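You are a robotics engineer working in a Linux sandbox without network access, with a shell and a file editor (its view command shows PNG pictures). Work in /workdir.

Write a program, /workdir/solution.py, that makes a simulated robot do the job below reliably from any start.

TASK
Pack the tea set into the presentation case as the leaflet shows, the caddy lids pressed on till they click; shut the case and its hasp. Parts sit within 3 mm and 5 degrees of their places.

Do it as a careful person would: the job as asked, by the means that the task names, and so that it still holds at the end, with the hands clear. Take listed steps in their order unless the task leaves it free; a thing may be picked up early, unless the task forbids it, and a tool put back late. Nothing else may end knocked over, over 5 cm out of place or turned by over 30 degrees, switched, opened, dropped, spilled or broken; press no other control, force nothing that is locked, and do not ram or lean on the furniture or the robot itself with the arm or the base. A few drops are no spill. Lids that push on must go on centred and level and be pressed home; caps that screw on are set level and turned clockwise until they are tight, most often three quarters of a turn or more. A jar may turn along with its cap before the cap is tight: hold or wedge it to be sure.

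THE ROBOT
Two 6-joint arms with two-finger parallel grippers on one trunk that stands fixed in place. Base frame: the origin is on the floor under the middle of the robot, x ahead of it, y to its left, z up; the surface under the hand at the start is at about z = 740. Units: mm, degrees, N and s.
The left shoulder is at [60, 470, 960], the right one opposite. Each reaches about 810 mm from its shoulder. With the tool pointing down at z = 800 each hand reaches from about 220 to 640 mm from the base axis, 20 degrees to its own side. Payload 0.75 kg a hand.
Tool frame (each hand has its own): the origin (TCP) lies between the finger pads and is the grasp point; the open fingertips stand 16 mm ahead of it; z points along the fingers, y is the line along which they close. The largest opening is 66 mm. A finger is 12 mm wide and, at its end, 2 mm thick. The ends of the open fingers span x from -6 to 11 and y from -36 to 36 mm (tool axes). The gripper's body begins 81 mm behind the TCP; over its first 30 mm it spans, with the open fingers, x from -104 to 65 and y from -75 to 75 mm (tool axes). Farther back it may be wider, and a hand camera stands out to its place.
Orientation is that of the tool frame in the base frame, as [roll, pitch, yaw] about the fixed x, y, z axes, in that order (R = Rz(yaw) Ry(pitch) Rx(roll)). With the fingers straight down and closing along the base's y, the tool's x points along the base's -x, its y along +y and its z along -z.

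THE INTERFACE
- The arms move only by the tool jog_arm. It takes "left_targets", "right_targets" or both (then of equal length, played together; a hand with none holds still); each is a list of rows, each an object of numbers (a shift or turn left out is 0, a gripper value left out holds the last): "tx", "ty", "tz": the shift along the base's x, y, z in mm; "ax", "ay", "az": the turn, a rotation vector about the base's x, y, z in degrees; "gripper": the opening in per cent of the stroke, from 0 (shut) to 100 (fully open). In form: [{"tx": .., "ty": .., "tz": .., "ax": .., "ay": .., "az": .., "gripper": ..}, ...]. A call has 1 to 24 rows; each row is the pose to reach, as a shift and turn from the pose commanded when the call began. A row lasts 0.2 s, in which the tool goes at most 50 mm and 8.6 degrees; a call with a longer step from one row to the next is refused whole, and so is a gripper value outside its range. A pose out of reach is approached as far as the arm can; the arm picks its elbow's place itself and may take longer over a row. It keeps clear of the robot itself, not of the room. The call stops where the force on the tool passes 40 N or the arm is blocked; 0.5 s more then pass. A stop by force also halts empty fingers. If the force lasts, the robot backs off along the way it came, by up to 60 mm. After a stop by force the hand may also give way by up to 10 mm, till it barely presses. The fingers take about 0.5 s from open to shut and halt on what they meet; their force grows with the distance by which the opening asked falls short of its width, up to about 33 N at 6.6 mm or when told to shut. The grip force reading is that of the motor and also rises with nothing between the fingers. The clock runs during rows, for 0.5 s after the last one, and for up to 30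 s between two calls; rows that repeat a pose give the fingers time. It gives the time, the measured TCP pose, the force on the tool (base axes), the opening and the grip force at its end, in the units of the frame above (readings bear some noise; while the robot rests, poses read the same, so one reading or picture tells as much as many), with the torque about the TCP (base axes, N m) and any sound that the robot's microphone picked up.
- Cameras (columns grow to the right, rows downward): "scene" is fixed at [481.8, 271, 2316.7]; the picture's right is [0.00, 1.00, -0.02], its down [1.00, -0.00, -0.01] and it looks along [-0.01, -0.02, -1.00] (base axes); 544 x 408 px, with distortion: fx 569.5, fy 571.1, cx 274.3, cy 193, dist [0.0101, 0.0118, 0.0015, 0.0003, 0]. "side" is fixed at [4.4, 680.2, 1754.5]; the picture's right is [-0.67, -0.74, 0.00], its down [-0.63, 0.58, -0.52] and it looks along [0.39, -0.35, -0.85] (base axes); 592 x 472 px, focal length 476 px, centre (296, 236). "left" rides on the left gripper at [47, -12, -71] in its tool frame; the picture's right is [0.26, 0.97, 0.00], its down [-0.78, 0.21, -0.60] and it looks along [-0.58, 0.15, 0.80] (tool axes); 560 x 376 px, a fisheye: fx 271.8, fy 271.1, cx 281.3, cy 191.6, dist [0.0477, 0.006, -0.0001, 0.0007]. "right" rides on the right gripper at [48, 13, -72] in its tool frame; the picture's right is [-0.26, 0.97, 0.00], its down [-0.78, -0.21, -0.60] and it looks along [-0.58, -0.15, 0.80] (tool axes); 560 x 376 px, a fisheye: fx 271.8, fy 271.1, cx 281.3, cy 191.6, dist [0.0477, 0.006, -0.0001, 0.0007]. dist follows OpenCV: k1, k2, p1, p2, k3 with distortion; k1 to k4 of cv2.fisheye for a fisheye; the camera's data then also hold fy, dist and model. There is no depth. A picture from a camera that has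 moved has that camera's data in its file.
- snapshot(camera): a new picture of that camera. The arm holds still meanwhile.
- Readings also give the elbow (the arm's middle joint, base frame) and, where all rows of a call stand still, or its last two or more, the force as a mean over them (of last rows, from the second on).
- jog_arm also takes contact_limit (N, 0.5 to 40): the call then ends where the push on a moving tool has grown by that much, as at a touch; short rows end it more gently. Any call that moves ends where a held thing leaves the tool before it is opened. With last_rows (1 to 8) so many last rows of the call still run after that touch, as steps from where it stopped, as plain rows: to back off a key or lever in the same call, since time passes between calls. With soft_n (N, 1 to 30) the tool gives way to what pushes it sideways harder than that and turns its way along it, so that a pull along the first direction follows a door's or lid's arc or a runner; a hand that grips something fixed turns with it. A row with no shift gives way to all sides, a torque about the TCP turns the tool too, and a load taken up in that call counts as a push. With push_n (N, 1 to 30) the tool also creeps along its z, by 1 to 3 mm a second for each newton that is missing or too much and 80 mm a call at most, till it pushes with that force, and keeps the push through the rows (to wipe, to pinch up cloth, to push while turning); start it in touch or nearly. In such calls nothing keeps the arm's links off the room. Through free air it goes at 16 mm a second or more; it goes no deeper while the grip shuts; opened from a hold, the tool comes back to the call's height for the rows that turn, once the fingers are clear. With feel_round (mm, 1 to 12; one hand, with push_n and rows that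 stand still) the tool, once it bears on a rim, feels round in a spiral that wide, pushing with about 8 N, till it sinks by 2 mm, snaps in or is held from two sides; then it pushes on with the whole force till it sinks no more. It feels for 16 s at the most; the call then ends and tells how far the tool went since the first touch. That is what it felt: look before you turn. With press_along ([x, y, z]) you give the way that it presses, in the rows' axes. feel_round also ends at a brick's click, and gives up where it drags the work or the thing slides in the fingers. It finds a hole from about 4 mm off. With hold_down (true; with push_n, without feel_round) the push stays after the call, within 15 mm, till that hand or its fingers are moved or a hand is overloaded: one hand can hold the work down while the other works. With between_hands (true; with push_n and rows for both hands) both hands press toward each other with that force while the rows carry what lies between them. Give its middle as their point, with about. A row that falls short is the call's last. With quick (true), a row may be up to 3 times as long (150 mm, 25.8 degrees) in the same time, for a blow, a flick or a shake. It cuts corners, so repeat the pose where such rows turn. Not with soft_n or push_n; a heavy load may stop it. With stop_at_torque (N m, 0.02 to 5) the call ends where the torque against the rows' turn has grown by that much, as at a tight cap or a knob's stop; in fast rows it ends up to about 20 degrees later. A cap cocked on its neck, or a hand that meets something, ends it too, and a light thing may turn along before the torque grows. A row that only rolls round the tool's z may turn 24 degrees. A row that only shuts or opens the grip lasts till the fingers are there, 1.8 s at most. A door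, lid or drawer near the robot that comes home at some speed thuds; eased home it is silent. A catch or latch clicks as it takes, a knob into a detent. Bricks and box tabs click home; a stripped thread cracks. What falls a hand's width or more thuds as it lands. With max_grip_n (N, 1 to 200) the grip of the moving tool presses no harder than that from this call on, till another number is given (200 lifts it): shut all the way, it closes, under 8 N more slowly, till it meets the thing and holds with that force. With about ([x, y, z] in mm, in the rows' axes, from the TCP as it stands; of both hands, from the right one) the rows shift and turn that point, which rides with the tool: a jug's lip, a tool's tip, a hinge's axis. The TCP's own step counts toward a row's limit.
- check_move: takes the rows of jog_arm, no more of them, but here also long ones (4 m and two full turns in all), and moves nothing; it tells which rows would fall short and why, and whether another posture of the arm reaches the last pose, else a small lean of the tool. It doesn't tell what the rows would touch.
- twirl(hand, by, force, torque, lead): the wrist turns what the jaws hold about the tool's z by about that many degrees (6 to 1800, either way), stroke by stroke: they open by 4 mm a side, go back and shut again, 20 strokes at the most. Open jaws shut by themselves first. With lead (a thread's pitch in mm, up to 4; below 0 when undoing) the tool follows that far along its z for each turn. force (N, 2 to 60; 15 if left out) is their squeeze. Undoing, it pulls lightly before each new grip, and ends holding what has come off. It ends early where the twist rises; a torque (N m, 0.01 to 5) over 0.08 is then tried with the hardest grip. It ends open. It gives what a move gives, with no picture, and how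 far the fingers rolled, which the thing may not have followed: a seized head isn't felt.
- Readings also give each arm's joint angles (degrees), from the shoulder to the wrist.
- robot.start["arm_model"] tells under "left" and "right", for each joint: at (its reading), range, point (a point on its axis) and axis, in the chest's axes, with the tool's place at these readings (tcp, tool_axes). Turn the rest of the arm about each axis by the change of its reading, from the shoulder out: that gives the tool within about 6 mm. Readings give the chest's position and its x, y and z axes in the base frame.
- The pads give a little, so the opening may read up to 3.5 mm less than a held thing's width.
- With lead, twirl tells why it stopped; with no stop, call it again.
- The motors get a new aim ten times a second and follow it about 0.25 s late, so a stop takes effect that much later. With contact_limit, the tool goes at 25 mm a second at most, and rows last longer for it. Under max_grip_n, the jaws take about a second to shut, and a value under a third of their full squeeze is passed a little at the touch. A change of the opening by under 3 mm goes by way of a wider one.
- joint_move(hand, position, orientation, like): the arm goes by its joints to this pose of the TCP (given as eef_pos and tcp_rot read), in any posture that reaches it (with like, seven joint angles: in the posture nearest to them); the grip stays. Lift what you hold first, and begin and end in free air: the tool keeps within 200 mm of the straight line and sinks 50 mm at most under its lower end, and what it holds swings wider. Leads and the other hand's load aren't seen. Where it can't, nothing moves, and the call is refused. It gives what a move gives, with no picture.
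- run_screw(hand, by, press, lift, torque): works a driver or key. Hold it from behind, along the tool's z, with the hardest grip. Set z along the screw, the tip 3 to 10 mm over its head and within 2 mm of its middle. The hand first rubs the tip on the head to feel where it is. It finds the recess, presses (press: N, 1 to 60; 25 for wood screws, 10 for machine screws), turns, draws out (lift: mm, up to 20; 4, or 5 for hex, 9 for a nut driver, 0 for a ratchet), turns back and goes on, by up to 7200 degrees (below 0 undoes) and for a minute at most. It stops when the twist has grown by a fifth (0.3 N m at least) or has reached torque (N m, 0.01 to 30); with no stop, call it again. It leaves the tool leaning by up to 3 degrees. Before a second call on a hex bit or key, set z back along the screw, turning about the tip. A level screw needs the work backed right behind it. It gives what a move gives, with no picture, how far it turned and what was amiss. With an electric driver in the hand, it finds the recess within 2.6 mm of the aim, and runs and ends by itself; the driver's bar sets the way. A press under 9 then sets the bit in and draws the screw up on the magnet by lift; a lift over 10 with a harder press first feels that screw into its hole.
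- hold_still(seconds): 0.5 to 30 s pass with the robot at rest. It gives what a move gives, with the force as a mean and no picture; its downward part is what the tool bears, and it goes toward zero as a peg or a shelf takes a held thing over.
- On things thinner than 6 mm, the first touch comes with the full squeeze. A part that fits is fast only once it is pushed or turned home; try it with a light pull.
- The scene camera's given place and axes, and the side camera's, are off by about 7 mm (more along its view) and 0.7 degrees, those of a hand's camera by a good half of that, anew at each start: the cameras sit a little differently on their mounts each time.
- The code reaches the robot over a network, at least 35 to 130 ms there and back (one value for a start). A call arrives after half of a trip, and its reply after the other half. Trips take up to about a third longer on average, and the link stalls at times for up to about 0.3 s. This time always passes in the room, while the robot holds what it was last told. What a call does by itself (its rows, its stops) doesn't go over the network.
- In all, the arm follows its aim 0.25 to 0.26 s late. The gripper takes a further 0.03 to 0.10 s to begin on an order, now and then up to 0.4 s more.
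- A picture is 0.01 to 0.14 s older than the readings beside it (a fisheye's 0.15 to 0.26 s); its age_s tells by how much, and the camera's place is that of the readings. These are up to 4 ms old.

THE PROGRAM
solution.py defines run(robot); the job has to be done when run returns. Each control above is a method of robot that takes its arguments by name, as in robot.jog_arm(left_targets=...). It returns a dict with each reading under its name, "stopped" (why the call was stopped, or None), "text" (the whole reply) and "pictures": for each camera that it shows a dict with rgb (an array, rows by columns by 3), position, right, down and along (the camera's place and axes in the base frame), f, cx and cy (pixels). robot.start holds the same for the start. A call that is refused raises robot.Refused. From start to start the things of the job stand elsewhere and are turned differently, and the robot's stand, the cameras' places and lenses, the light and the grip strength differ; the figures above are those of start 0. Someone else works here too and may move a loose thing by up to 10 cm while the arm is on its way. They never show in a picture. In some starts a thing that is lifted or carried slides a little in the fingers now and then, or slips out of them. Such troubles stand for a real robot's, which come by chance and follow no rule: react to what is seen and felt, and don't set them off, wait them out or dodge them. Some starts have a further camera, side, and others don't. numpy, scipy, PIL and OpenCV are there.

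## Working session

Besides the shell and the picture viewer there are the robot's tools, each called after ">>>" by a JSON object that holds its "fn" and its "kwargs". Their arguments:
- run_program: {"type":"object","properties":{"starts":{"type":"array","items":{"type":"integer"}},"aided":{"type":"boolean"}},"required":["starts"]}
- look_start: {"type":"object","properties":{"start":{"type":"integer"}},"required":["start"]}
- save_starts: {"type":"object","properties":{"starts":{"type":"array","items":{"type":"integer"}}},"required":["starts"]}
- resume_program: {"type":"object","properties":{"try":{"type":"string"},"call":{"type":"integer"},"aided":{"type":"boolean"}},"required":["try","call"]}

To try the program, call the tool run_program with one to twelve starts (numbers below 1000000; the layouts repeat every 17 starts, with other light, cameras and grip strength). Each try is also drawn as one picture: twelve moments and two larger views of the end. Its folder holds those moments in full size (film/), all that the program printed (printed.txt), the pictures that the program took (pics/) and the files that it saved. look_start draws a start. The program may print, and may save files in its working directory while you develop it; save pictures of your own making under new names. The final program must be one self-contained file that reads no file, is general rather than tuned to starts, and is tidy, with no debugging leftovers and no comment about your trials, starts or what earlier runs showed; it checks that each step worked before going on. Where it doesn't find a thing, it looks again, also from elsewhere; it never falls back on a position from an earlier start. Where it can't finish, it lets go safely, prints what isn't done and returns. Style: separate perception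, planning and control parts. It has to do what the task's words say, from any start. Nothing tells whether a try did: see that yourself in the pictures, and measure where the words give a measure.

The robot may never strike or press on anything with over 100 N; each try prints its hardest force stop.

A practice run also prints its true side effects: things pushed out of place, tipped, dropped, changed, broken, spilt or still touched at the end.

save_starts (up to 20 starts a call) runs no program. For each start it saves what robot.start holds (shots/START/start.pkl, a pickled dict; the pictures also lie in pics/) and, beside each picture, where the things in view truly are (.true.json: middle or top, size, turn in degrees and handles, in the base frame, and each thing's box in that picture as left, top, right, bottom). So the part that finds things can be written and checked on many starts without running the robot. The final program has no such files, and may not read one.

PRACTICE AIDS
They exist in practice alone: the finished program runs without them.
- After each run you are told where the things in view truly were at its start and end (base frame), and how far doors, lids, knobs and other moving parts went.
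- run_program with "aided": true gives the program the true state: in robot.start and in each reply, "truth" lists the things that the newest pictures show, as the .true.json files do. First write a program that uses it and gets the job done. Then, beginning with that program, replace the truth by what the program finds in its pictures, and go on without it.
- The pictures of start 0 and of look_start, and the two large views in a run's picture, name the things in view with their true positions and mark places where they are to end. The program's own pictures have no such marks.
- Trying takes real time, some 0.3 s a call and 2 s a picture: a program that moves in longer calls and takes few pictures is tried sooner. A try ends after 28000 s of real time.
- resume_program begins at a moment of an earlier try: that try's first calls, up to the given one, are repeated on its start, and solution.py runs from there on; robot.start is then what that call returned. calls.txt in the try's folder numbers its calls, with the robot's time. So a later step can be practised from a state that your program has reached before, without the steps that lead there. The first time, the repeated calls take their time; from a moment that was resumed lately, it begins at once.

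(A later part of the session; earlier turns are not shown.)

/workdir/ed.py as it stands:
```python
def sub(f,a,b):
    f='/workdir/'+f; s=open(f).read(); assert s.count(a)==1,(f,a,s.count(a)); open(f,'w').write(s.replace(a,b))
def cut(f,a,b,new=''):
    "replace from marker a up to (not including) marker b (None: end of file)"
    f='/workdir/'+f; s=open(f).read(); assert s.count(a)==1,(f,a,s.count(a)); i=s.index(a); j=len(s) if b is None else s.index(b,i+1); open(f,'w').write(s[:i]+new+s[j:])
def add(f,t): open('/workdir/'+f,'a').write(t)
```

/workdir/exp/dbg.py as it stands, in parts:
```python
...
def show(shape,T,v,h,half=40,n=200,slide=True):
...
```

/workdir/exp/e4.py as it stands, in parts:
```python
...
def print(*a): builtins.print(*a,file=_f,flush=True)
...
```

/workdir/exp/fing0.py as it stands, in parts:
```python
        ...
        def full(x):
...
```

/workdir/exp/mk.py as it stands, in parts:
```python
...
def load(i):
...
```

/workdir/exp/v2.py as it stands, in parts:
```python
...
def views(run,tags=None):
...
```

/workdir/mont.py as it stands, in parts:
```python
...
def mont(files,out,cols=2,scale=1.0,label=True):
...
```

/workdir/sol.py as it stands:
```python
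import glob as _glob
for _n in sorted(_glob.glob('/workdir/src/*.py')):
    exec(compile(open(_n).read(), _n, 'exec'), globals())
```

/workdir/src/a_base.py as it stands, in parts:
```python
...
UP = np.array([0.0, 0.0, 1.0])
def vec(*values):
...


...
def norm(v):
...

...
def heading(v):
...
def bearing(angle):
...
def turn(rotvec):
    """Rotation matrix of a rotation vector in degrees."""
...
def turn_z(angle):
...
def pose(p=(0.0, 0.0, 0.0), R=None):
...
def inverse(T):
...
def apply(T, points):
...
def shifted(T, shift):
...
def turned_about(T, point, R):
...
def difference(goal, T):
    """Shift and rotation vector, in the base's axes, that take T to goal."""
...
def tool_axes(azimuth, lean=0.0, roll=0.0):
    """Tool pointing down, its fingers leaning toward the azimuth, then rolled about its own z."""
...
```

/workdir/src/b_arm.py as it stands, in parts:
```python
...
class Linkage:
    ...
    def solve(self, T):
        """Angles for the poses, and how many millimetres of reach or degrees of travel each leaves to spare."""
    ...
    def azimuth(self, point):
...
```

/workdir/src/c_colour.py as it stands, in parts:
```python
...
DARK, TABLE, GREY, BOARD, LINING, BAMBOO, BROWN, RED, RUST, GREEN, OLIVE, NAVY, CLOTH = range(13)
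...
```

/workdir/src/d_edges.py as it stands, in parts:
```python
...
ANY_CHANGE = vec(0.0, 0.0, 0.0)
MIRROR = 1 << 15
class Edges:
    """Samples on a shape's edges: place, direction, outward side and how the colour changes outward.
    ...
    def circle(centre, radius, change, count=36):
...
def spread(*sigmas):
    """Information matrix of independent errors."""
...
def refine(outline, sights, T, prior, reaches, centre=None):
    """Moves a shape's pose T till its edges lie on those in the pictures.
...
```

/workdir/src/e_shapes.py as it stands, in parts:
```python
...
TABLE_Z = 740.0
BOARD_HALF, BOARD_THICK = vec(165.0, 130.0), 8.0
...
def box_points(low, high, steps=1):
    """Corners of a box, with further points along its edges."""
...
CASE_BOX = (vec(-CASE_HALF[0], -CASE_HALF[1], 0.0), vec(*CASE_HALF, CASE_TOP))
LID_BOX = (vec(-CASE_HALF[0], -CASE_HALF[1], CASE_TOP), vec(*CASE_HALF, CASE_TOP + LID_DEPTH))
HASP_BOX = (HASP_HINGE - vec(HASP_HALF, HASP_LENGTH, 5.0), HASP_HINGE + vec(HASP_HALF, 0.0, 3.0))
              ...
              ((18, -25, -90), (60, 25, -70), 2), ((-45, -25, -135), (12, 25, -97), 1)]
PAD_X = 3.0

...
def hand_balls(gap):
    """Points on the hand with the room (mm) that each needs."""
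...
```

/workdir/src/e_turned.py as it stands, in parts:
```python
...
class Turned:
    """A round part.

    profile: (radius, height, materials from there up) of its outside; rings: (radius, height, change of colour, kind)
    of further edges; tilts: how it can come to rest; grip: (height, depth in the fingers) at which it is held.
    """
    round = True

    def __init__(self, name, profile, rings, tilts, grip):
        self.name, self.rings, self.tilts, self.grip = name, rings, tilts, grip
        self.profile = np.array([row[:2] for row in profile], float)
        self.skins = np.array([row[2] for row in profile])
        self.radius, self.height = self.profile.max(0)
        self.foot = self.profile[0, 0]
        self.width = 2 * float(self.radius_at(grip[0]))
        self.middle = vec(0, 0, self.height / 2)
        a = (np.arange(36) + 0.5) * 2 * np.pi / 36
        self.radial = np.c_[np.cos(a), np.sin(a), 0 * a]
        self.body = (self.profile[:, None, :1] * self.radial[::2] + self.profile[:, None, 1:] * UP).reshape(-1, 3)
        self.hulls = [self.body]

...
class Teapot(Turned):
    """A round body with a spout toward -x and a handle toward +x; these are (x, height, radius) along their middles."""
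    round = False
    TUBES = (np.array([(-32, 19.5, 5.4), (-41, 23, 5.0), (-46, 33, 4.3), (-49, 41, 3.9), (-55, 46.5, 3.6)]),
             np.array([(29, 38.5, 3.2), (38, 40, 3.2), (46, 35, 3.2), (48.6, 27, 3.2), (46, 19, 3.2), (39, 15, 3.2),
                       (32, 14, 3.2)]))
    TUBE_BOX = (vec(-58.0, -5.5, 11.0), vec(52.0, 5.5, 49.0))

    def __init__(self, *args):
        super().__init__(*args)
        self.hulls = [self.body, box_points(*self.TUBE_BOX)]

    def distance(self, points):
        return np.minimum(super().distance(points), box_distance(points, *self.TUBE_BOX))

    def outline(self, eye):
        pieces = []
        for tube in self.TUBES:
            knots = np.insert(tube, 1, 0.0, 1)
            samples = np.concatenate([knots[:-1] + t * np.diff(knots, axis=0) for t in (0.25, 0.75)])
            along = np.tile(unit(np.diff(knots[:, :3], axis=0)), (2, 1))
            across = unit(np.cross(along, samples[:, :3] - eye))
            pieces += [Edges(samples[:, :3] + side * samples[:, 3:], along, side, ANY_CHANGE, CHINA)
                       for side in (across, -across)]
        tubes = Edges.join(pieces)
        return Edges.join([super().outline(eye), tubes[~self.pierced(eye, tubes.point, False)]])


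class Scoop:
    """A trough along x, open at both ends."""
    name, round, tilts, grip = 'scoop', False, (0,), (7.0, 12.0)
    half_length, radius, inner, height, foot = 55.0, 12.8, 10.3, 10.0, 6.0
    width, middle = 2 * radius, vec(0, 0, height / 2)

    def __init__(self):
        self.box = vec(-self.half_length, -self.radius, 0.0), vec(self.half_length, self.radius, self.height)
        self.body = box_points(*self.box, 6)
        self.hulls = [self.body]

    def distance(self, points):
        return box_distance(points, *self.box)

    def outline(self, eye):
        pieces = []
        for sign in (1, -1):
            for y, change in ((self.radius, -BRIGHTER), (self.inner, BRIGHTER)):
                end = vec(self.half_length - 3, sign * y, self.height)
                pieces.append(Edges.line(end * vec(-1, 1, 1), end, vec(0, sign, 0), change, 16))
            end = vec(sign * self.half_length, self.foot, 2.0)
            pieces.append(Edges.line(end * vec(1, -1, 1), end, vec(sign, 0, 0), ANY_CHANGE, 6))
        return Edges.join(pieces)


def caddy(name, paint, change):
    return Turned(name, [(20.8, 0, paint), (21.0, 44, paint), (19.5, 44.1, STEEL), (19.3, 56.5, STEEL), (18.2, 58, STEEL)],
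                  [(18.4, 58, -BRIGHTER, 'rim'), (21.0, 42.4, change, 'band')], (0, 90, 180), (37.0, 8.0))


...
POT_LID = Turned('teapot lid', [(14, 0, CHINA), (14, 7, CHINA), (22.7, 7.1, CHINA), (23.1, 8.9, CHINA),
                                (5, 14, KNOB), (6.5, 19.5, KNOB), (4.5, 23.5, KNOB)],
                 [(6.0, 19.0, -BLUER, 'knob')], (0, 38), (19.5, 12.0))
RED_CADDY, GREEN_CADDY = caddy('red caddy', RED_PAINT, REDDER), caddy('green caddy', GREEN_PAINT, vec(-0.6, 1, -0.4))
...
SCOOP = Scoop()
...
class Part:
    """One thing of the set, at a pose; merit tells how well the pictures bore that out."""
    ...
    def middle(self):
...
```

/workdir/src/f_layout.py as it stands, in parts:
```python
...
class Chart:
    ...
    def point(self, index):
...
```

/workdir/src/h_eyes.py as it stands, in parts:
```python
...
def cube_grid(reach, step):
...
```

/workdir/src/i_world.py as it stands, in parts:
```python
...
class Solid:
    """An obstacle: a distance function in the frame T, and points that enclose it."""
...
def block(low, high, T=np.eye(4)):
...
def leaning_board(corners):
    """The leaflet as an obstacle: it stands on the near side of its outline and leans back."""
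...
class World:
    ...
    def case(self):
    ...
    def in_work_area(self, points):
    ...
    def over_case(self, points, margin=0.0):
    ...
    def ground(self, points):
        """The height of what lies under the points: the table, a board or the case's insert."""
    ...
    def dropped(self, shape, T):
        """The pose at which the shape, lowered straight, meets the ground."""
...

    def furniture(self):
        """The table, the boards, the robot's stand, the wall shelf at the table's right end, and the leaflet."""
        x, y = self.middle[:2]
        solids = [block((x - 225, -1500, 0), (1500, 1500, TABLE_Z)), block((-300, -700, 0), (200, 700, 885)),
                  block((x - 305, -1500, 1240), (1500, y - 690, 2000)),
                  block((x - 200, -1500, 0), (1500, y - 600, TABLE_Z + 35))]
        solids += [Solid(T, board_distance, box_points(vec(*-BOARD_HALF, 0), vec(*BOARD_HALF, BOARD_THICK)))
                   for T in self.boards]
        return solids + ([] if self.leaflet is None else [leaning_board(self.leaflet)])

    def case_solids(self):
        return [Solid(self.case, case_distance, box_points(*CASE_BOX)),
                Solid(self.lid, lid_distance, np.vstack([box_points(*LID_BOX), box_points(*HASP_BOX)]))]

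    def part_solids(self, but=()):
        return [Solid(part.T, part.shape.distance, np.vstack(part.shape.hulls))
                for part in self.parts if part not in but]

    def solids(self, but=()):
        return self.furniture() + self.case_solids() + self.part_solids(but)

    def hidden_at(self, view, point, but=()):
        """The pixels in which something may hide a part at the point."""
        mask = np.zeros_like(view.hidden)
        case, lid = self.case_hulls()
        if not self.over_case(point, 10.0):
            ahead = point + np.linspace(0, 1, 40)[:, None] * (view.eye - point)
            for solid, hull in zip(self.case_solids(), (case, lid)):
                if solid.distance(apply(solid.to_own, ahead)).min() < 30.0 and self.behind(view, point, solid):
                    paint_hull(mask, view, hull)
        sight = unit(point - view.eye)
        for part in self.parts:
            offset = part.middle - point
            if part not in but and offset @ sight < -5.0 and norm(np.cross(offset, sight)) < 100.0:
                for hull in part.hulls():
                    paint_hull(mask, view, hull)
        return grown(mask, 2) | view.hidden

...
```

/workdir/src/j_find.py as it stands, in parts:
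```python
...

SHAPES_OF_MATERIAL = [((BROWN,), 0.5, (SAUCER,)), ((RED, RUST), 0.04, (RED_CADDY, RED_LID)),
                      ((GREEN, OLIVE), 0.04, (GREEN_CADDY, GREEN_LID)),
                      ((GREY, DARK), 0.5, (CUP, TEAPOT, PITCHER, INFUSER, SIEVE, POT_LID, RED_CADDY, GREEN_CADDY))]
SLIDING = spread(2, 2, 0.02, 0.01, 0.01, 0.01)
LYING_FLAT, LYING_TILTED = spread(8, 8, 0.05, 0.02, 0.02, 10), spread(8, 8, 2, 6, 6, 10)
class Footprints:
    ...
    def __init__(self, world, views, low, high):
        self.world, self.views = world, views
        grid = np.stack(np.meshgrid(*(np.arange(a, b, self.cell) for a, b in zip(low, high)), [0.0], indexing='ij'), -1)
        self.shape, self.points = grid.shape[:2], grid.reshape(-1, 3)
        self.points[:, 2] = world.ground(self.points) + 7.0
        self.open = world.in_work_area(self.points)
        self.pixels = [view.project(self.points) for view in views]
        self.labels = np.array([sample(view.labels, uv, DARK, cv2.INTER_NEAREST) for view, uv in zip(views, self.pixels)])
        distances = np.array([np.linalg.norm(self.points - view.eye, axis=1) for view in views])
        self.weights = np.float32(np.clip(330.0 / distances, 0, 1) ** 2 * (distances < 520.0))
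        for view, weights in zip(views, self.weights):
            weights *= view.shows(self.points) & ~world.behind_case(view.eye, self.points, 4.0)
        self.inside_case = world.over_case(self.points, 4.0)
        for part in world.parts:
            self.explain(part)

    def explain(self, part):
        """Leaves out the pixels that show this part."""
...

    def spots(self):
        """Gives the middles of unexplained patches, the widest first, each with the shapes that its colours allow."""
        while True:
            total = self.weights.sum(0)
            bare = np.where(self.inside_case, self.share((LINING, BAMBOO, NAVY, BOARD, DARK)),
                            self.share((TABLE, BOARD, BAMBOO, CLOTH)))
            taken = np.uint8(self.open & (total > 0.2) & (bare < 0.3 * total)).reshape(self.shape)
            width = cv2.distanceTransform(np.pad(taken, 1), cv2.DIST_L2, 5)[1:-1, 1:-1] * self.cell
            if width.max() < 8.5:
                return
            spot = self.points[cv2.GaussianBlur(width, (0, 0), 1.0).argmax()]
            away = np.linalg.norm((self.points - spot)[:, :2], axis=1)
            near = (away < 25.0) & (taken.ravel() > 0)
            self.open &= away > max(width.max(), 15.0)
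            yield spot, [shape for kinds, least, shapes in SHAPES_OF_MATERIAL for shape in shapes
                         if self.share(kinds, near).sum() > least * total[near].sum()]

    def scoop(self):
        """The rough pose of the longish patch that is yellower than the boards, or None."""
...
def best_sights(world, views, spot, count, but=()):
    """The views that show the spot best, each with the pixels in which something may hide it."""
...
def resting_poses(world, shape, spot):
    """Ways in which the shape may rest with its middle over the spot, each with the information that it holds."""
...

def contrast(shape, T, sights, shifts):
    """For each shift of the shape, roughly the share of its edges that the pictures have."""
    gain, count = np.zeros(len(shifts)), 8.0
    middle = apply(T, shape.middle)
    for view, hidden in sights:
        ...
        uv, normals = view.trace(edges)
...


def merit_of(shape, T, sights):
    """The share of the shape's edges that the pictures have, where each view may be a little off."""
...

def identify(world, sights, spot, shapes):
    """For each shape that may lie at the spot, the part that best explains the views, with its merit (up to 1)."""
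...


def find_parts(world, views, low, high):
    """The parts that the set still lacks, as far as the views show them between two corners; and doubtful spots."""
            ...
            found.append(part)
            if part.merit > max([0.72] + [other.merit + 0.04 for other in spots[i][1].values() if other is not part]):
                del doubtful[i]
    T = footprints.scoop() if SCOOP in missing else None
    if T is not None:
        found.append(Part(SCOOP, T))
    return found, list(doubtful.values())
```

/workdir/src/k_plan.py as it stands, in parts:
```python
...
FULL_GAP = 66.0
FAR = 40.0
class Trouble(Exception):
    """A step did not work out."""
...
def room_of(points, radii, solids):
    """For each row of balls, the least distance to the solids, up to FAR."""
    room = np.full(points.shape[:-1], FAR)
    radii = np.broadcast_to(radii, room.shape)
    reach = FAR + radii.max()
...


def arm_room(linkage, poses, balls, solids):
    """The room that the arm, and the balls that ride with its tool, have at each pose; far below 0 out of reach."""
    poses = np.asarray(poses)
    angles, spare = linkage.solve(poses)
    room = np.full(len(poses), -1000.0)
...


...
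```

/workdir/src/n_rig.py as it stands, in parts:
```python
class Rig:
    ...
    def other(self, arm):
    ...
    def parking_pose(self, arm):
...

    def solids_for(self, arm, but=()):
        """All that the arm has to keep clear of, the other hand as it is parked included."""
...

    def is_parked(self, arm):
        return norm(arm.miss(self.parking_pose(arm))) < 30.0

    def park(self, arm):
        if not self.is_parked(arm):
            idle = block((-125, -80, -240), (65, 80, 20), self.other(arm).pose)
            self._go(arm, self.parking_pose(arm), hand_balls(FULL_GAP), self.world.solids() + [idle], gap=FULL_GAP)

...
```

```bash
cd /workdir && ./py - <<'E'
from ed import *
cut('src/j_find.py','def identify','def find_parts','''def best_rest(shape, starts, sights):
    """The part that results from the most promising of some (pose, information) to start from."""
    parts = []
    for T, prior in starts:
        T = refine(shape.outline, sights, T, prior, (4, 3, 2)).T
        parts.append(Part(shape, T, merit_of(shape, T, sights) + 0.04 * (prior is LYING_FLAT)))
    return max(parts, key=lambda part: part.merit)


def identify(world, sights, spot, shapes):
    """For each shape that may lie at the spot, the part that best explains the views."""
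    slant = np.mean([(view.eye - spot) / (view.eye - spot)[2] for view, _ in sights], 0) - UP
    grid = cube_grid(45.0, 2.5)
    grid = grid[grid[:, 2] == 0]
    parts, best_rough = {}, 0.0
    for upright in (True, False):
        guesses = {shape: [] for shape in shapes}
        for shape in shapes:
            reach = slant * 0.45 * shape.height
            along = np.clip(grid @ reach / (reach @ reach + 1e-6), -1, 1)
            shifts = grid[np.linalg.norm(grid - along[:, None] * reach, axis=1) < 13.0]
            for T, prior in resting_poses(world, shape, spot + 0.9 * reach):
                if upright == (T[2, 2] > 0.999):
                    merits = contrast(shape, T, sights[:3], shifts)
                    guesses[shape].append((merits.max(), shifted(T, shifts[merits.argmax()]), prior))
                    best_rough = max(best_rough, merits.max())
        for shape in shapes:
            starts = [guess[1:] for guess in sorted(guesses[shape], key=lambda guess: -guess[0])[:4]
                      if guess[0] > max(best_rough - 0.22, 0.2)]
            if starts:
                if not shape.round:
                    starts[2:] = [(T @ pose(R=turn_z(180)), prior) for T, prior in starts[:2]]
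                part = best_rest(shape, starts, sights)
                parts[shape] = max(part, parts.get(shape, part), key=lambda part: part.merit)
        if any(part.merit > SURE + 0.06 for part in parts.values()):
            break
    return parts


''')
sub('src/j_find.py','[0.72] +','[SURE] +')
sub('src/j_find.py','SLIDING = spread','SURE = 0.7\nSLIDING = spread')
sub('src/j_find.py','''            total = self.weights.sum(0)
            bare = np.where(self.inside_case, self.share((LINING, BAMBOO, NAVY, BOARD, DARK)),
                            self.share((TABLE, BOARD, BAMBOO, CLOTH)))
            taken = np.uint8(self.open & (total > 0.2) & (bare < 0.3 * total)).reshape(self.shape)
''','''            total = self.weights.sum(0)
            taken = np.uint8(self.open & (total > 0.2) & ~self.bare()).reshape(self.shape)
''')
sub('src/j_find.py','''    def spots(self):''','''    def bare(self):
        share = np.where(self.inside_case, self.share((LINING, BAMBOO, NAVY, BOARD, DARK)), self.share((TABLE, BOARD, BAMBOO)))
        return share > 0.3 * self.weights.sum(0)

    def spots(self):''')
sub('src/j_find.py','''        for part in world.parts:
            self.explain(part)
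''','''        clutter = np.uint8(~self.open | ~self.bare() & (self.weights.sum(0) > 0)).reshape(self.shape)
        wide = cv2.morphologyEx(np.pad(clutter, 40, 'edge'), cv2.MORPH_OPEN, cv2.getStructuringElement(cv2.MORPH_ELLIPSE, (39, 39)))
        self.open &= wide[40:-40, 40:-40].ravel() == 0
        for part in world.parts:
            self.explain(part)
''')
sub('src/j_find.py','((RED, RUST), 0.04','((RED, RUST), 0.01')
sub('src/j_find.py','((GREEN, OLIVE), 0.04','((GREEN, OLIVE), 0.01')
sub('src/j_find.py','SIEVE, POT_LID, RED_CADDY, GREEN_CADDY))]','SIEVE, POT_LID))]')
sub('src/e_turned.py','[(20.8, 0, paint), (21.0, 44, paint),','[(20.8, 0, paint | MIRROR), (21.0, 44, paint | MIRROR),')
E
bash fpall
```

```text
16s [(-200, 249)] 0 17 ['red caddy'] MISS infuser [256.0, 389.0, 757.0] tilt 91 got teapot 0.68; MISS red caddy [580.0, 601.0, 777.0] tilt 0 got infuser 0.49
18s [(238, 231), (265, 225)] 1 18 [] 
26s [(268, 192), (319, 171), (238, 201), (358, 159), (211, 210), (301, 195), (289, 171)] 2 18 [] red caddy e[-1.  1. -0.] tilt 180/0 m 0.72
23s [(268, 165), (370, 552), (391, 84)] 3 18 [] cup e[-1. -0. -0.] tilt 64/64 m 0.56
19s [(238, 201), (235, 231)] 4 18 [] 
26s [(382, 72), (355, 87)] 5 18 [] MISS infuser [278.0, 329.0, 760.0] tilt 19 got teapot 0.75
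11s [] 6 18 [] 
21s [(289, 171), (340, 126), (244, 177), (208, 195), (316, 144), (364, 108)] 7 18 [] cup e[ 1. -2. -1.] tilt 63/62 m 0.46
24s [] 8 18 [] teapot e[-1.  1. -1.] tilt 16/16 m 0.51 yaw 102/-99.0
32s [(259, 513), (262, 453), (352, 126), (259, 483), (289, 165), (277, 255), (280, 225), (283, 192), (274, 279), (259, 429)] 9 18 [] 
21s [(382, 93), (298, 138), (316, 120), (271, 144), (376, 117), (250, 153)] 10 18 [] red caddy e[-0.  8. -5.] tilt 180/16 m 0.57
12s [] 11 18 [] 
15s [] 12 18 [] 
18s [(349, 135), (337, 180), (331, 210), (343, 156)] 13 18 [] 
11s [] 14 18 [] 
17s [(343, 168)] 15 18 [] 
11s [] 16 18 [] teapot e[-1.  3.  0.] tilt 22/20 m 0.54 yaw 105/99.0
```

```bash
cd /workdir && ./py - <<'E'
from ed import *
sub('src/e_turned.py','(0, 90, 180), (37.0, 8.0))','(0, 90), (37.0, 8.0))')
sub('src/j_find.py','0.04 * (prior is LYING_FLAT)','0.04 * (T[2, 2] > 0.999)')
E
cat > exp/t.py <<'E'
from dbg import *
ims=[]
for i in (0,2,3,6,8,12,14,15):
    D=load(i); W=D['world']; T=[T for n,T in pickle.load(open(f'exp/parts{i}.pkl','rb')) if n=='scoop'][0]
    s=best_sights(W,D['views'],T[:3,3],3); f=refine(SCOOP.outline,s,T,spread(5,5,2,3,3,5),(4,3,2)); print(i,np.round(difference(f.T,T),1),round(f.support,2))
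    row=[show(SCOOP,f.T,v,h,65,260) for v,h in s]; ims+=row+[row[0]*0]*(3-len(row))
mont(ims,'v/a.png',6,1)
E
./py exp/t.py
```

```text
0 [-0.6 -0.   4.3 -0.6  1.3 -0.5] 0.74
2 [-1.   1.   4.5 -3.2 -0.5 -0.6] 0.76
3 [-1.4 -0.7  4.  -3.4  0.4 -0.3] 0.36
6 [ 1.5 -0.7  2.3 -4.1 -0.4 -2.2] 0.52
8 [-1.9  1.9  1.7  0.8 -2.7 -1.5] 0.72
12 [-2.  -1.3  4.8  0.6  1.8 -2. ] 0.6
14 [-1.7  2.1 -1.   2.5  2.7 -0.3] 0.86
15 [ 0.2 -2.2  2.9 -3.1 -1.3  1.9] 0.68
```

View /workdir/v/a.png

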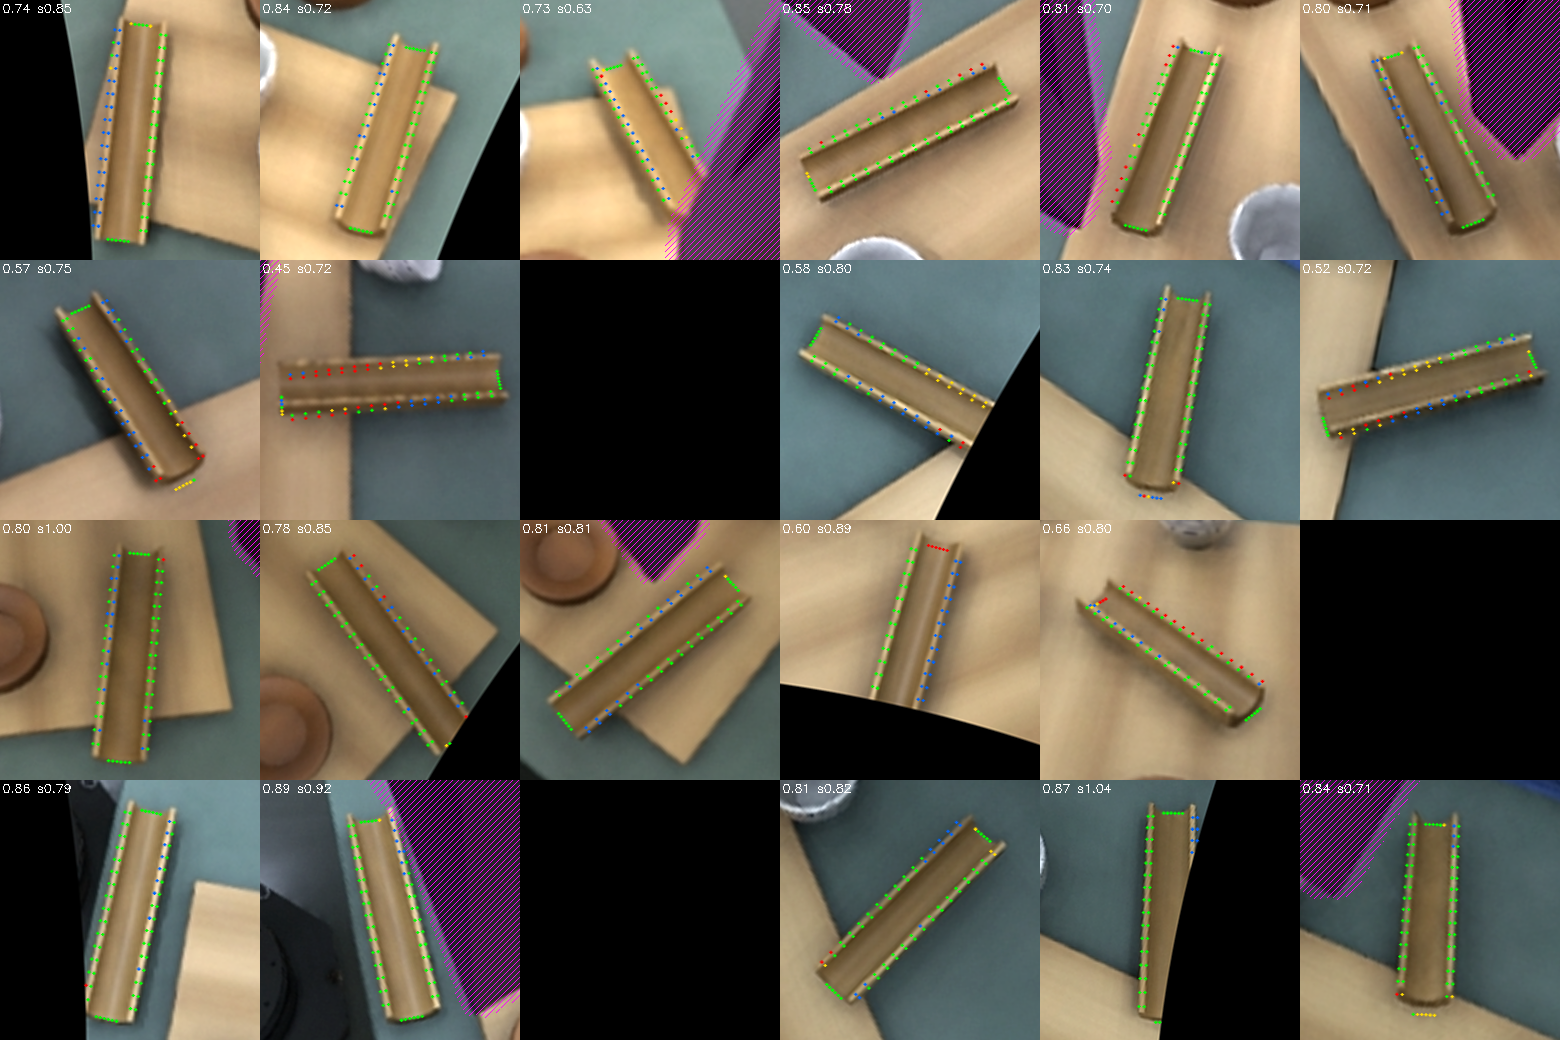

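```bash
cd /workdir && ./py - <<'E'
from ed import *
from mk import *
for i in range(17):
    W=pickle.load(open(f'exp/sv{i}.pkl','rb'))['world']; b=W.boards
    print(i,np.round(W.middle[:2]),'gap',round(b[0][1,3]-b[1][1,3]-260),'case',np.round(W.case[:2,3]-W.middle[:2]),round(heading(W.case[:3,0])),[round(heading(T[:3,0])) for T in b],end=' | ' if i%2==0 else '\n')
E
grep -n "click\|sound" -i runs/008_start3/calls.txt | head -3; head -c 1500 runs/008_start3/calls.txt
```

```text
0 [462. 140.] gap 380 case [41. 39.] -10 [0, 0] | 1 [444.  34.] gap 369 case [112.  50.] -13 [-1, 0]
2 [464.  70.] gap 375 case [137.   4.] 10 [2, 0] | 3 [504.  10.] gap 387 case [25. 11.] -90 [0, 0]
4 [506.  12.] gap 390 case [42.  1.] -87 [0, 1] | 5 [452. 130.] gap 378 case [ 51. -10.] -20 [0, 3]
6 [504. 122.] gap 408 case [58. 23.] 175 [0, 0] | 7 [462.  32.] gap 387 case [88. -2.] 21 [0, 0]
8 [466.  12.] gap 386 case [18. -1.] -175 [0, 0] | 9 [472. -30.] gap 400 case [-3.  3.] -90 [0, 0]
10 [458.  80.] gap 384 case [47. -9.] -92 [0, 0] | 11 [468.  66.] gap 384 case [80. -6.] 179 [0, 0]
12 [502. -26.] gap 380 case [-8. -2.] 4 [1, 0] | 13 [466.  68.] gap 402 case [2. 4.] -90 [0, 4]
14 [456. -26.] gap 387 case [38. -6.] -87 [0, 1] | 15 [498. 226.] gap 394 case [125.  -8.] -19 [-4, -2]
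16 [ 458. -148.] gap 420 case [194. -11.] -179 [2, -5] | 1 4.3 s jog_arm
2 6.7 s jog_arm
3 6.8 s snapshot
4 10.8 s jog_arm
5 10.9 s snapshot
6 14.2 s jog_arm
7 14.2 s snapshot
8 17.1 s jog_arm
9 17.2 s snapshot
10 19.5 s jog_arm
11 19.5 s snapshot
12 20.9 s jog_arm
13 22.0 s jog_arm
14 23.2 s jog_arm
15 24.6 s jog_arm
16 25.7 s jog_arm
17 26.9 s jog_arm
18 28.2 s jog_arm
19 29.4 s jog_arm
20 30.6 s jog_arm
21 31.7 s jog_arm
22 32.9 s jog_arm
23 34.2 s jog_arm
24 35.4 s jog_arm
25 36.5 s jog_arm
26 37.7 s jog_arm
27 38.9 s jog_arm
28 40.0 s jog_arm
29 41.2 s jog_arm
30 43.5 s jog_arm
31 45.5 s jog_arm
32 45.6 s snapshot
33 49.6 s jog_arm
34 49.7 s snapshot
35 53.8 s jog_arm
36 53.9 s snapshot
37 56.4 s jog_arm
38 56.4 s snapshot
39 57.7 s jog_arm
40 58.9 s jog_arm
41 60.1 s jog_arm
42 61.4 s jog_arm
43 62.6 s jog_arm
44 63.7 s jog_arm
45 65.1 s jog_arm
46 66.2 s jog_arm
47 67.4 s jog_arm
48 68.6 s jog_arm
49 69.7 s jog_arm
50 70.9 s jog_arm
51 72.1 s jog_arm
52 73.2 s jog_arm
53 74.4 s jog_arm
54 75.5 s jog_arm
55 76.7 s jog_arm
56 77.9 s jog_arm
57 80.4 s jog_arm
58 80.5 s check_move
59 80.5 s check_move
60 80.6 s check_move
61 80.6 s check_move
62 80.7 s check_move
63 80.7 s check_move
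64 80.8 s check_move
65 80.8 s check_move
66 84.0 s jog_arm
67 87.7 s jog_arm
68 87.8 s snapshot
69 90.3 s jog_arm
70 90.3 s snapshot
71 92.8 s jog_arm
72 92.8 s snapshot
73 97.1 s jog_arm
74 97.9 s jog_arm
75 97.9 s snapshot
76 101.6 s jog_arm
77 105.8 s jog_arm
78 105.8 s snapshot
79 108.1 s jog_arm
80 108.1 s snapshot
81 110.2 s jog_arm
82 110.2 
```

```bash
cd /workdir && cat > src/l_grasp.py <<'E'

# ======================================================================
# Planning: grasps, and the legs by which a part gets to its place
# ======================================================================

HOVER, OPEN_PLAY, RELEASE_PLAY = 62.0, 14.0, 7.0


def ring_grasps(shape, leans):
    """The tool's poses in the part's frame, by lean and by azimuth; the fingers close across the part's axis."""
    height, depth = shape.grip
    pad = pose(-vec(PAD_X, 0.0, depth))
    return np.array([[pose(height * UP, tool_axes(azimuth, lean)) @ pad for azimuth in shape.azimuths] for lean in leans])


def backed_off(poses, distance):
    return poses @ pose([0.0, 0.0, -distance])


def facing(shape, T, linkage):
    """The same pose, but a round part is turned about its axis to face the way it leans, or away from the shoulder."""
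    if not shape.round:
        return T
    way = -UP if 0.98 > abs(T[2, 2]) else bearing(linkage.azimuth(T[:3, 3]))
    return T @ pose(R=turn_z(heading(way @ T[:3, :3])))


def pose_merits(linkage, poses, gap, ground, others, dip):
    """How good each pose is for taking or leaving a part, coming along the tool's axis; -inf where it will not do.

    The fingers may reach so far (dip) into the ground.
    """
    shape, poses = poses.shape[:-2], poses.reshape(-1, 4, 4)
    angles, spare = linkage.solve(poses)
    merits = np.full(len(poses), -np.inf)
    keep = np.flatnonzero((spare > 4.0) & (poses[:, 2, 2] < -0.45))
    balls = hand_balls(gap)
    tips = balls[:, 2] > 10.0
    depth, room = np.zeros(len(poses)), np.full(len(poses), FAR)
    depth[keep] = np.minimum(arm_room(linkage, poses[keep], balls[tips], ground), 0.0)
    keep = keep[depth[keep] > -dip]
    for distance, solids, where in ((dip, ground, ~tips), (0.0, others, slice(None)), (18.0, others, slice(None)),
                                    (40.0, others, slice(None)), (HOVER, ground + others, slice(None))):
        clear = arm_room(linkage, backed_off(poses[keep], distance), balls[where], solids)
        room[keep] = np.minimum(room[keep], clear + 8.0 * (solids is ground))
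        keep = keep[clear > (0.0 if solids is ground else 1.5)]
    lean = np.degrees(np.arccos(np.clip(-poses[:, 2, 2], -1, 1)))
    merits[keep] = (np.minimum(room, 12.0) + 1.5 * depth - 0.12 * lean - 0.002 * lean ** 2 + 0.25 * np.minimum(spare, 22.0)
                    - 0.012 * np.abs(angles[:, 5]))[keep]
    return merits.reshape(shape)


class Target:
    """Where a part is to be set down; entry is how far below the rim that it has to pass it then stands."""

    def __init__(self, T, entry=0.0, final=False):
        self.T, self.entry, self.final = T, entry, final

    def poses(self, shape, linkage):
        """The target's pose, in each of the turns about the upright that will do."""
        if self.T[2, 2] < 0.5 or (self.final and not shape.round):
            turns = [0.0, 180.0] if shape is SCOOP else [0.0]
        else:
            turns = np.arange(0, 360, 15.0) + linkage.azimuth(self.T[:3, 3]) - heading(self.T[:3, 0])
        return np.array([turned_about(self.T, self.T[:3, 3], turn_z(angle)) for angle in turns])


class Leg:
    """One carry: the arm, its grasp, and where the part is set down."""

    def __init__(self, merit, arm, grasp, target):
        self.merit, self.arm, self.grasp, self.target = merit, arm, grasp, target


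class LegPlanner:
    """Finds carries for one part among the others."""

    def __init__(self, rig, part):
        self.rig, self.world, self.part, self.shape = rig, rig.world, part, part.shape
        self.ground = rig.world.grounds()
        self.others = {arm: rig.world.obstacles([part]) + [rig.parked_hand(rig.other(arm))] for arm in rig.arms}
        self.leans = np.arange(-100, 101, 10) if part.tilt > 35 else np.arange(-50, 51, 10)
        self.grasps = ring_grasps(self.shape, self.leans)
        self.known = {}

    def pick_merits(self, arm, T):
        key = arm, T.tobytes()
        if key not in self.known:
            gap = min(self.shape.width + OPEN_PLAY, FULL_GAP)
            poses = facing(self.shape, T, arm.linkage) @ self.grasps
            self.known[key] = pose_merits(arm.linkage, poses, gap, self.ground, self.others[arm], 1.0)
        return self.known[key]

    def place_merits(self, arm, target, grasps):
        """Merits and poses of the tool, for each of the target's turns and each grasp."""
        poses = target.poses(self.shape, arm.linkage)[:, None] @ grasps
        others = [solid for solid in self.others[arm] if solid.distance(apply(solid.to_own, target.T[:3, 3])) > 1.0]
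        gap = min(self.shape.width + RELEASE_PLAY, FULL_GAP)
        return pose_merits(arm.linkage, poses, gap, self.ground, others, 5.0), poses

    def leg(self, T, target):
        """The best single carry from the pose T to the target, or None."""
        best = None
        for arm in self.rig.arms:
            if max(arm.linkage.distance(T[:3, 3]), arm.linkage.distance(target.T[:3, 3])) > 775.0:
                continue
            picks = self.pick_merits(arm, T)
            usable = np.isfinite(picks)
            merits = np.full(picks.shape, -np.inf)
            if self.shape.round and target.T[2, 2] > 0.999:
                rows = usable.any(1)
                if rows.any():
                    merits[rows] = picks[rows] + self.place_merits(arm, target, self.grasps[rows, 0])[0].max(0)[:, None]
            elif usable.any():
                merits[usable] = picks[usable] + self.place_merits(arm, target, self.grasps[usable])[0].max(0)
            merits -= 0.08 * np.abs(self.leans)[:, None] * (T[2, 2] > 0.8)
            merit = merits.max() + 2.0 * (not self.rig.is_parked(arm))
            if merit > (best.merit if best else -np.inf):
                grasp = self.grasps[np.unravel_index(merits.argmax(), merits.shape)]
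                best = Leg(merit, arm, inverse(T) @ facing(self.shape, T, arm.linkage) @ grasp, target)
        return best

    def free_spots(self, cost, count, keep_out=None):
        """Level spots with room around them, the cheapest first and some way apart."""
        world, radius = self.world, self.shape.span
        points = world.middle + np.stack(np.meshgrid(np.arange(-176, 260, 8.0), np.arange(-520, 520, 12.0), [0.0]), -1).reshape(-1, 3)
        points[:, 2] = world.ground(points)
        ring = Edges.circle(np.zeros(3), radius + 4.0, ANY_CHANGE, 8).point
        around = points[:, None] + ring
        level = np.all(world.ground(around) == points[:, 2:], 1) & world.in_work_area(around).all(1)
        points = points[level & ~world.over_case(points)]
        column = points[:, None] + UP * vec(6, 20, 40, 70)[:, None]
        room = room_of(column, radius, world.obstacles([self.part]) + world.case_solids())
        costs = cost(points) - 2.0 * np.minimum(room, 30.0)
        costs[room < 8.0] = np.inf
        if keep_out is not None:
            costs[keep_out(points, radius)] = np.inf
        spots = []
        while len(spots) < count and np.isfinite(costs.min()):
            spots.append(points[costs.argmin()])
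            costs[np.linalg.norm(points - spots[-1], axis=1) < 55.0] = np.inf
        return spots

    def resting(self, spot, tilt, yaw=0.0):
        T = pose(spot, turn_z(yaw) @ turn([0.0, tilt, 0.0]))
        if tilt > 45:
            T = shifted(T, (spot - apply(T, self.shape.middle)) * vec(1, 1, 0))
        return Target(self.world.dropped(self.shape, T))

    def plan(self, target):
        """The first leg of the best way to the target: straight there, or by way of a free spot."""
        T = self.part.T
        direct = self.leg(T, target)
        if direct and direct.merit > 8.0:
            return direct
        ways = [(direct.merit + 8.0, direct)] if direct else []
        linkages = [arm.linkage for arm in self.rig.arms]
        ends = [min(linkages, key=lambda linkage: linkage.distance(point[:3, 3])).shoulder for point in (T, target.T)]

        def stretch(points):
            return np.max([np.abs(np.linalg.norm((points - end)[:, :2], axis=1) - 400.0) for end in ends], 0)

        spots = self.free_spots(stretch, 6)
        for spot in spots:
            for yaw in [0] if self.shape.round else range(0, 360, 45):
                relay = self.resting(spot, 0.0, yaw)
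                first, second = self.leg(T, relay), self.leg(relay.T, target)
                if first and second:
                    ways.append((min(first.merit, second.merit), first))
            if max([way[0] for way in ways], default=0.0) > 20.0:
                break
        if ways:
            return max(ways, key=lambda way: way[0])[1]
        return self.fetch()

    def fetch(self, keep_out=None):
        """A leg that takes the part to where its arm works best: upright if that can be, else lying handily."""
        T = self.part.T
        linkage = min((arm.linkage for arm in self.rig.arms), key=lambda linkage: linkage.distance(T[:3, 3]))
        spots = self.free_spots(lambda points: np.abs(np.linalg.norm((points - linkage.shoulder)[:, :2], axis=1) - 420.0)
                                + 0.2 * np.linalg.norm(points - T[:3, 3], axis=1), 5, keep_out)
        lying = [tilt for tilt in self.shape.tilts if tilt % 180]
        for tilt in [0.0] + [18.0] * (self.part.tilt > 35) + lying[:self.part.tilt > 35]:
            legs = []
            for spot in spots:
                for turned in (0.0, 180.0, 90.0, -90.0) if tilt > 45 else (0.0,):
                    relay = self.resting(spot, tilt, linkage.azimuth(spot) + turned)
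                    first = self.leg(T, relay)
                    if first and tilt > 45:
                        second = self.leg(relay.T, self.resting(spot, 18.0))
                        first.merit = min(first.merit, second.merit if second else -100.0)
                    legs += [first] if first else []
            if legs:
                return max(legs, key=lambda leg: leg.merit)
        raise Trouble('no way is found to take the %s' % self.shape.name)
E
./py - <<'E'
from ed import *
sub('src/e_turned.py','''    round = True

''','''    round, azimuths = True, range(0, 360, 15)

''')
sub('src/e_turned.py','''        self.foot = self.profile[0, 0]
''','''        self.span = self.radius
''')
sub('src/e_turned.py','''    round = False
    TUBES''','''    round, azimuths = False, (0, 15, 30, 150, 165, 180, 195, 210, 330, 345)
    TUBES''')
sub('src/e_turned.py','''        self.hulls = [self.body, box_points(*self.TUBE_BOX)]''','''        self.hulls, self.span = [self.body, box_points(*self.TUBE_BOX)], 58.0''')
sub('src/e_turned.py','''    name, round, tilts, grip = 'scoop', False, (0,), (7.0, 12.0)
    half_length, radius, inner, height, foot = 55.0, 12.8, 10.3, 10.0, 6.0
    width, middle = 2 * radius, vec(0, 0, height / 2)
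''','''    name, round, azimuths, tilts, grip = 'scoop', False, (0, 180), (0,), (7.0, 12.0)
    half_length, radius, inner, height, foot = 55.0, 12.8, 10.3, 10.0, 6.0
    width, span, middle = 2 * radius, 56.0, vec(0, 0, height / 2)
''')
sub('src/e_turned.py','''        self.body = box_points(*self.box, 6)
''','''        self.body = np.array([(x, sign * y, z) for x in np.linspace(-1, 1, 23) * self.half_length for sign in (1, -1)
                              for y, z in ((self.foot, 0.0), (11.0, 3.5), (self.radius, self.height))])
''')
cut('src/i_world.py','    def furniture','    def hidden_at','''    def case_solids(self):
        return [Solid(self.case, case_distance, box_points(*CASE_BOX)),
                Solid(self.lid, lid_distance, np.vstack([box_points(*LID_BOX), box_points(*HASP_BOX)]))]

    def grounds(self):
        """What parts stand on: the table, the boards and the case's lower half."""
        return [block((self.middle[0] - 225, -1500, 0), (1500, 1500, TABLE_Z)), self.case_solids()[0]] + [
            Solid(T, board_distance, box_points(vec(*-BOARD_HALF, 0), vec(*BOARD_HALF, BOARD_THICK))) for T in self.boards]

    def furniture(self):
        """The robot's stand, the wall shelf and the linen at the table's right end, and the leaflet."""
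        x, y = self.middle[:2]
        solids = [block((-300, -700, 0), (200, 700, 885)), block((x - 305, -1500, 1240), (1500, y - 690, 2000)),
                  block((x - 200, -1500, 0), (1500, y - 600, TABLE_Z + 35))]
        return solids + ([] if self.leaflet is None else [leaning_board(self.leaflet)])

    def obstacles(self, but=()):
        return self.furniture() + self.case_solids()[1:] + [
            Solid(part.T, part.shape.distance, np.vstack(part.shape.hulls)) for part in self.parts if part not in but]

    def solids(self, but=()):
        return self.grounds() + self.obstacles(but)

''')
sub('src/k_plan.py','''    room = np.full(points.shape[:-1], FAR)
    radii''','''    room = np.full(points.shape[:-1], FAR)
    radii''')
sub('src/k_plan.py','''    poses = np.asarray(poses)
    angles, spare''','''    poses = np.reshape(poses, (-1, 4, 4))
    angles, spare''')
cut('src/n_rig.py','    def solids_for','    def is_parked','''    def parked_hand(self, arm):
        return block(*HAND_BOUNDS, self.parking_pose(arm))

    def solids_for(self, arm, but=()):
        """All that the arm has to keep clear of, the other hand as it is parked included."""
        return self.world.solids(but) + [self.parked_hand(self.other(arm))]

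''')
sub('src/n_rig.py','block((-125, -80, -240), (65, 80, 20), self.other(arm).pose)','block(*HAND_BOUNDS, self.other(arm).pose)')
sub('src/e_shapes.py','PAD_X = 3.0','HAND_BOUNDS = (-125, -80, -240), (65, 80, 20)\nPAD_X = 3.0')
cut('src/j_find.py','    T = footprints.scoop() if','    return found','''    T = footprints.scoop() if SCOOP in missing else None
    if T is not None:
        found.append(best_rest(SCOOP, scoop_rests(world, T), best_sights(world, views, T[:3, 3], 3)))
''')
sub('src/j_find.py','def contrast(','''def scoop_rests(world, T):
    """Ways in which the scoop may rest about the pose T: level, or with one end on something higher."""
    level = pose(T[:3, 3], turn_z(heading(T[:3, 0])))
    poses = [world.dropped(SCOOP, level @ pose(R=turn([0, pitch, 0]))) for pitch in np.arange(-12, 12.1, 0.5)]
    lowest = min(poses, key=lambda T: T[2, 3])
    prior = LYING_FLAT if lowest[2, 2] > 0.9999 else spread(8, 8, 0.3, 0.5, 0.5, 10)
    return [(shifted(lowest, lowest[:3, 1] * side), prior) for side in (0.0, 2.5, -2.5)]


def contrast(''')
E
```

```text
(no output)
```

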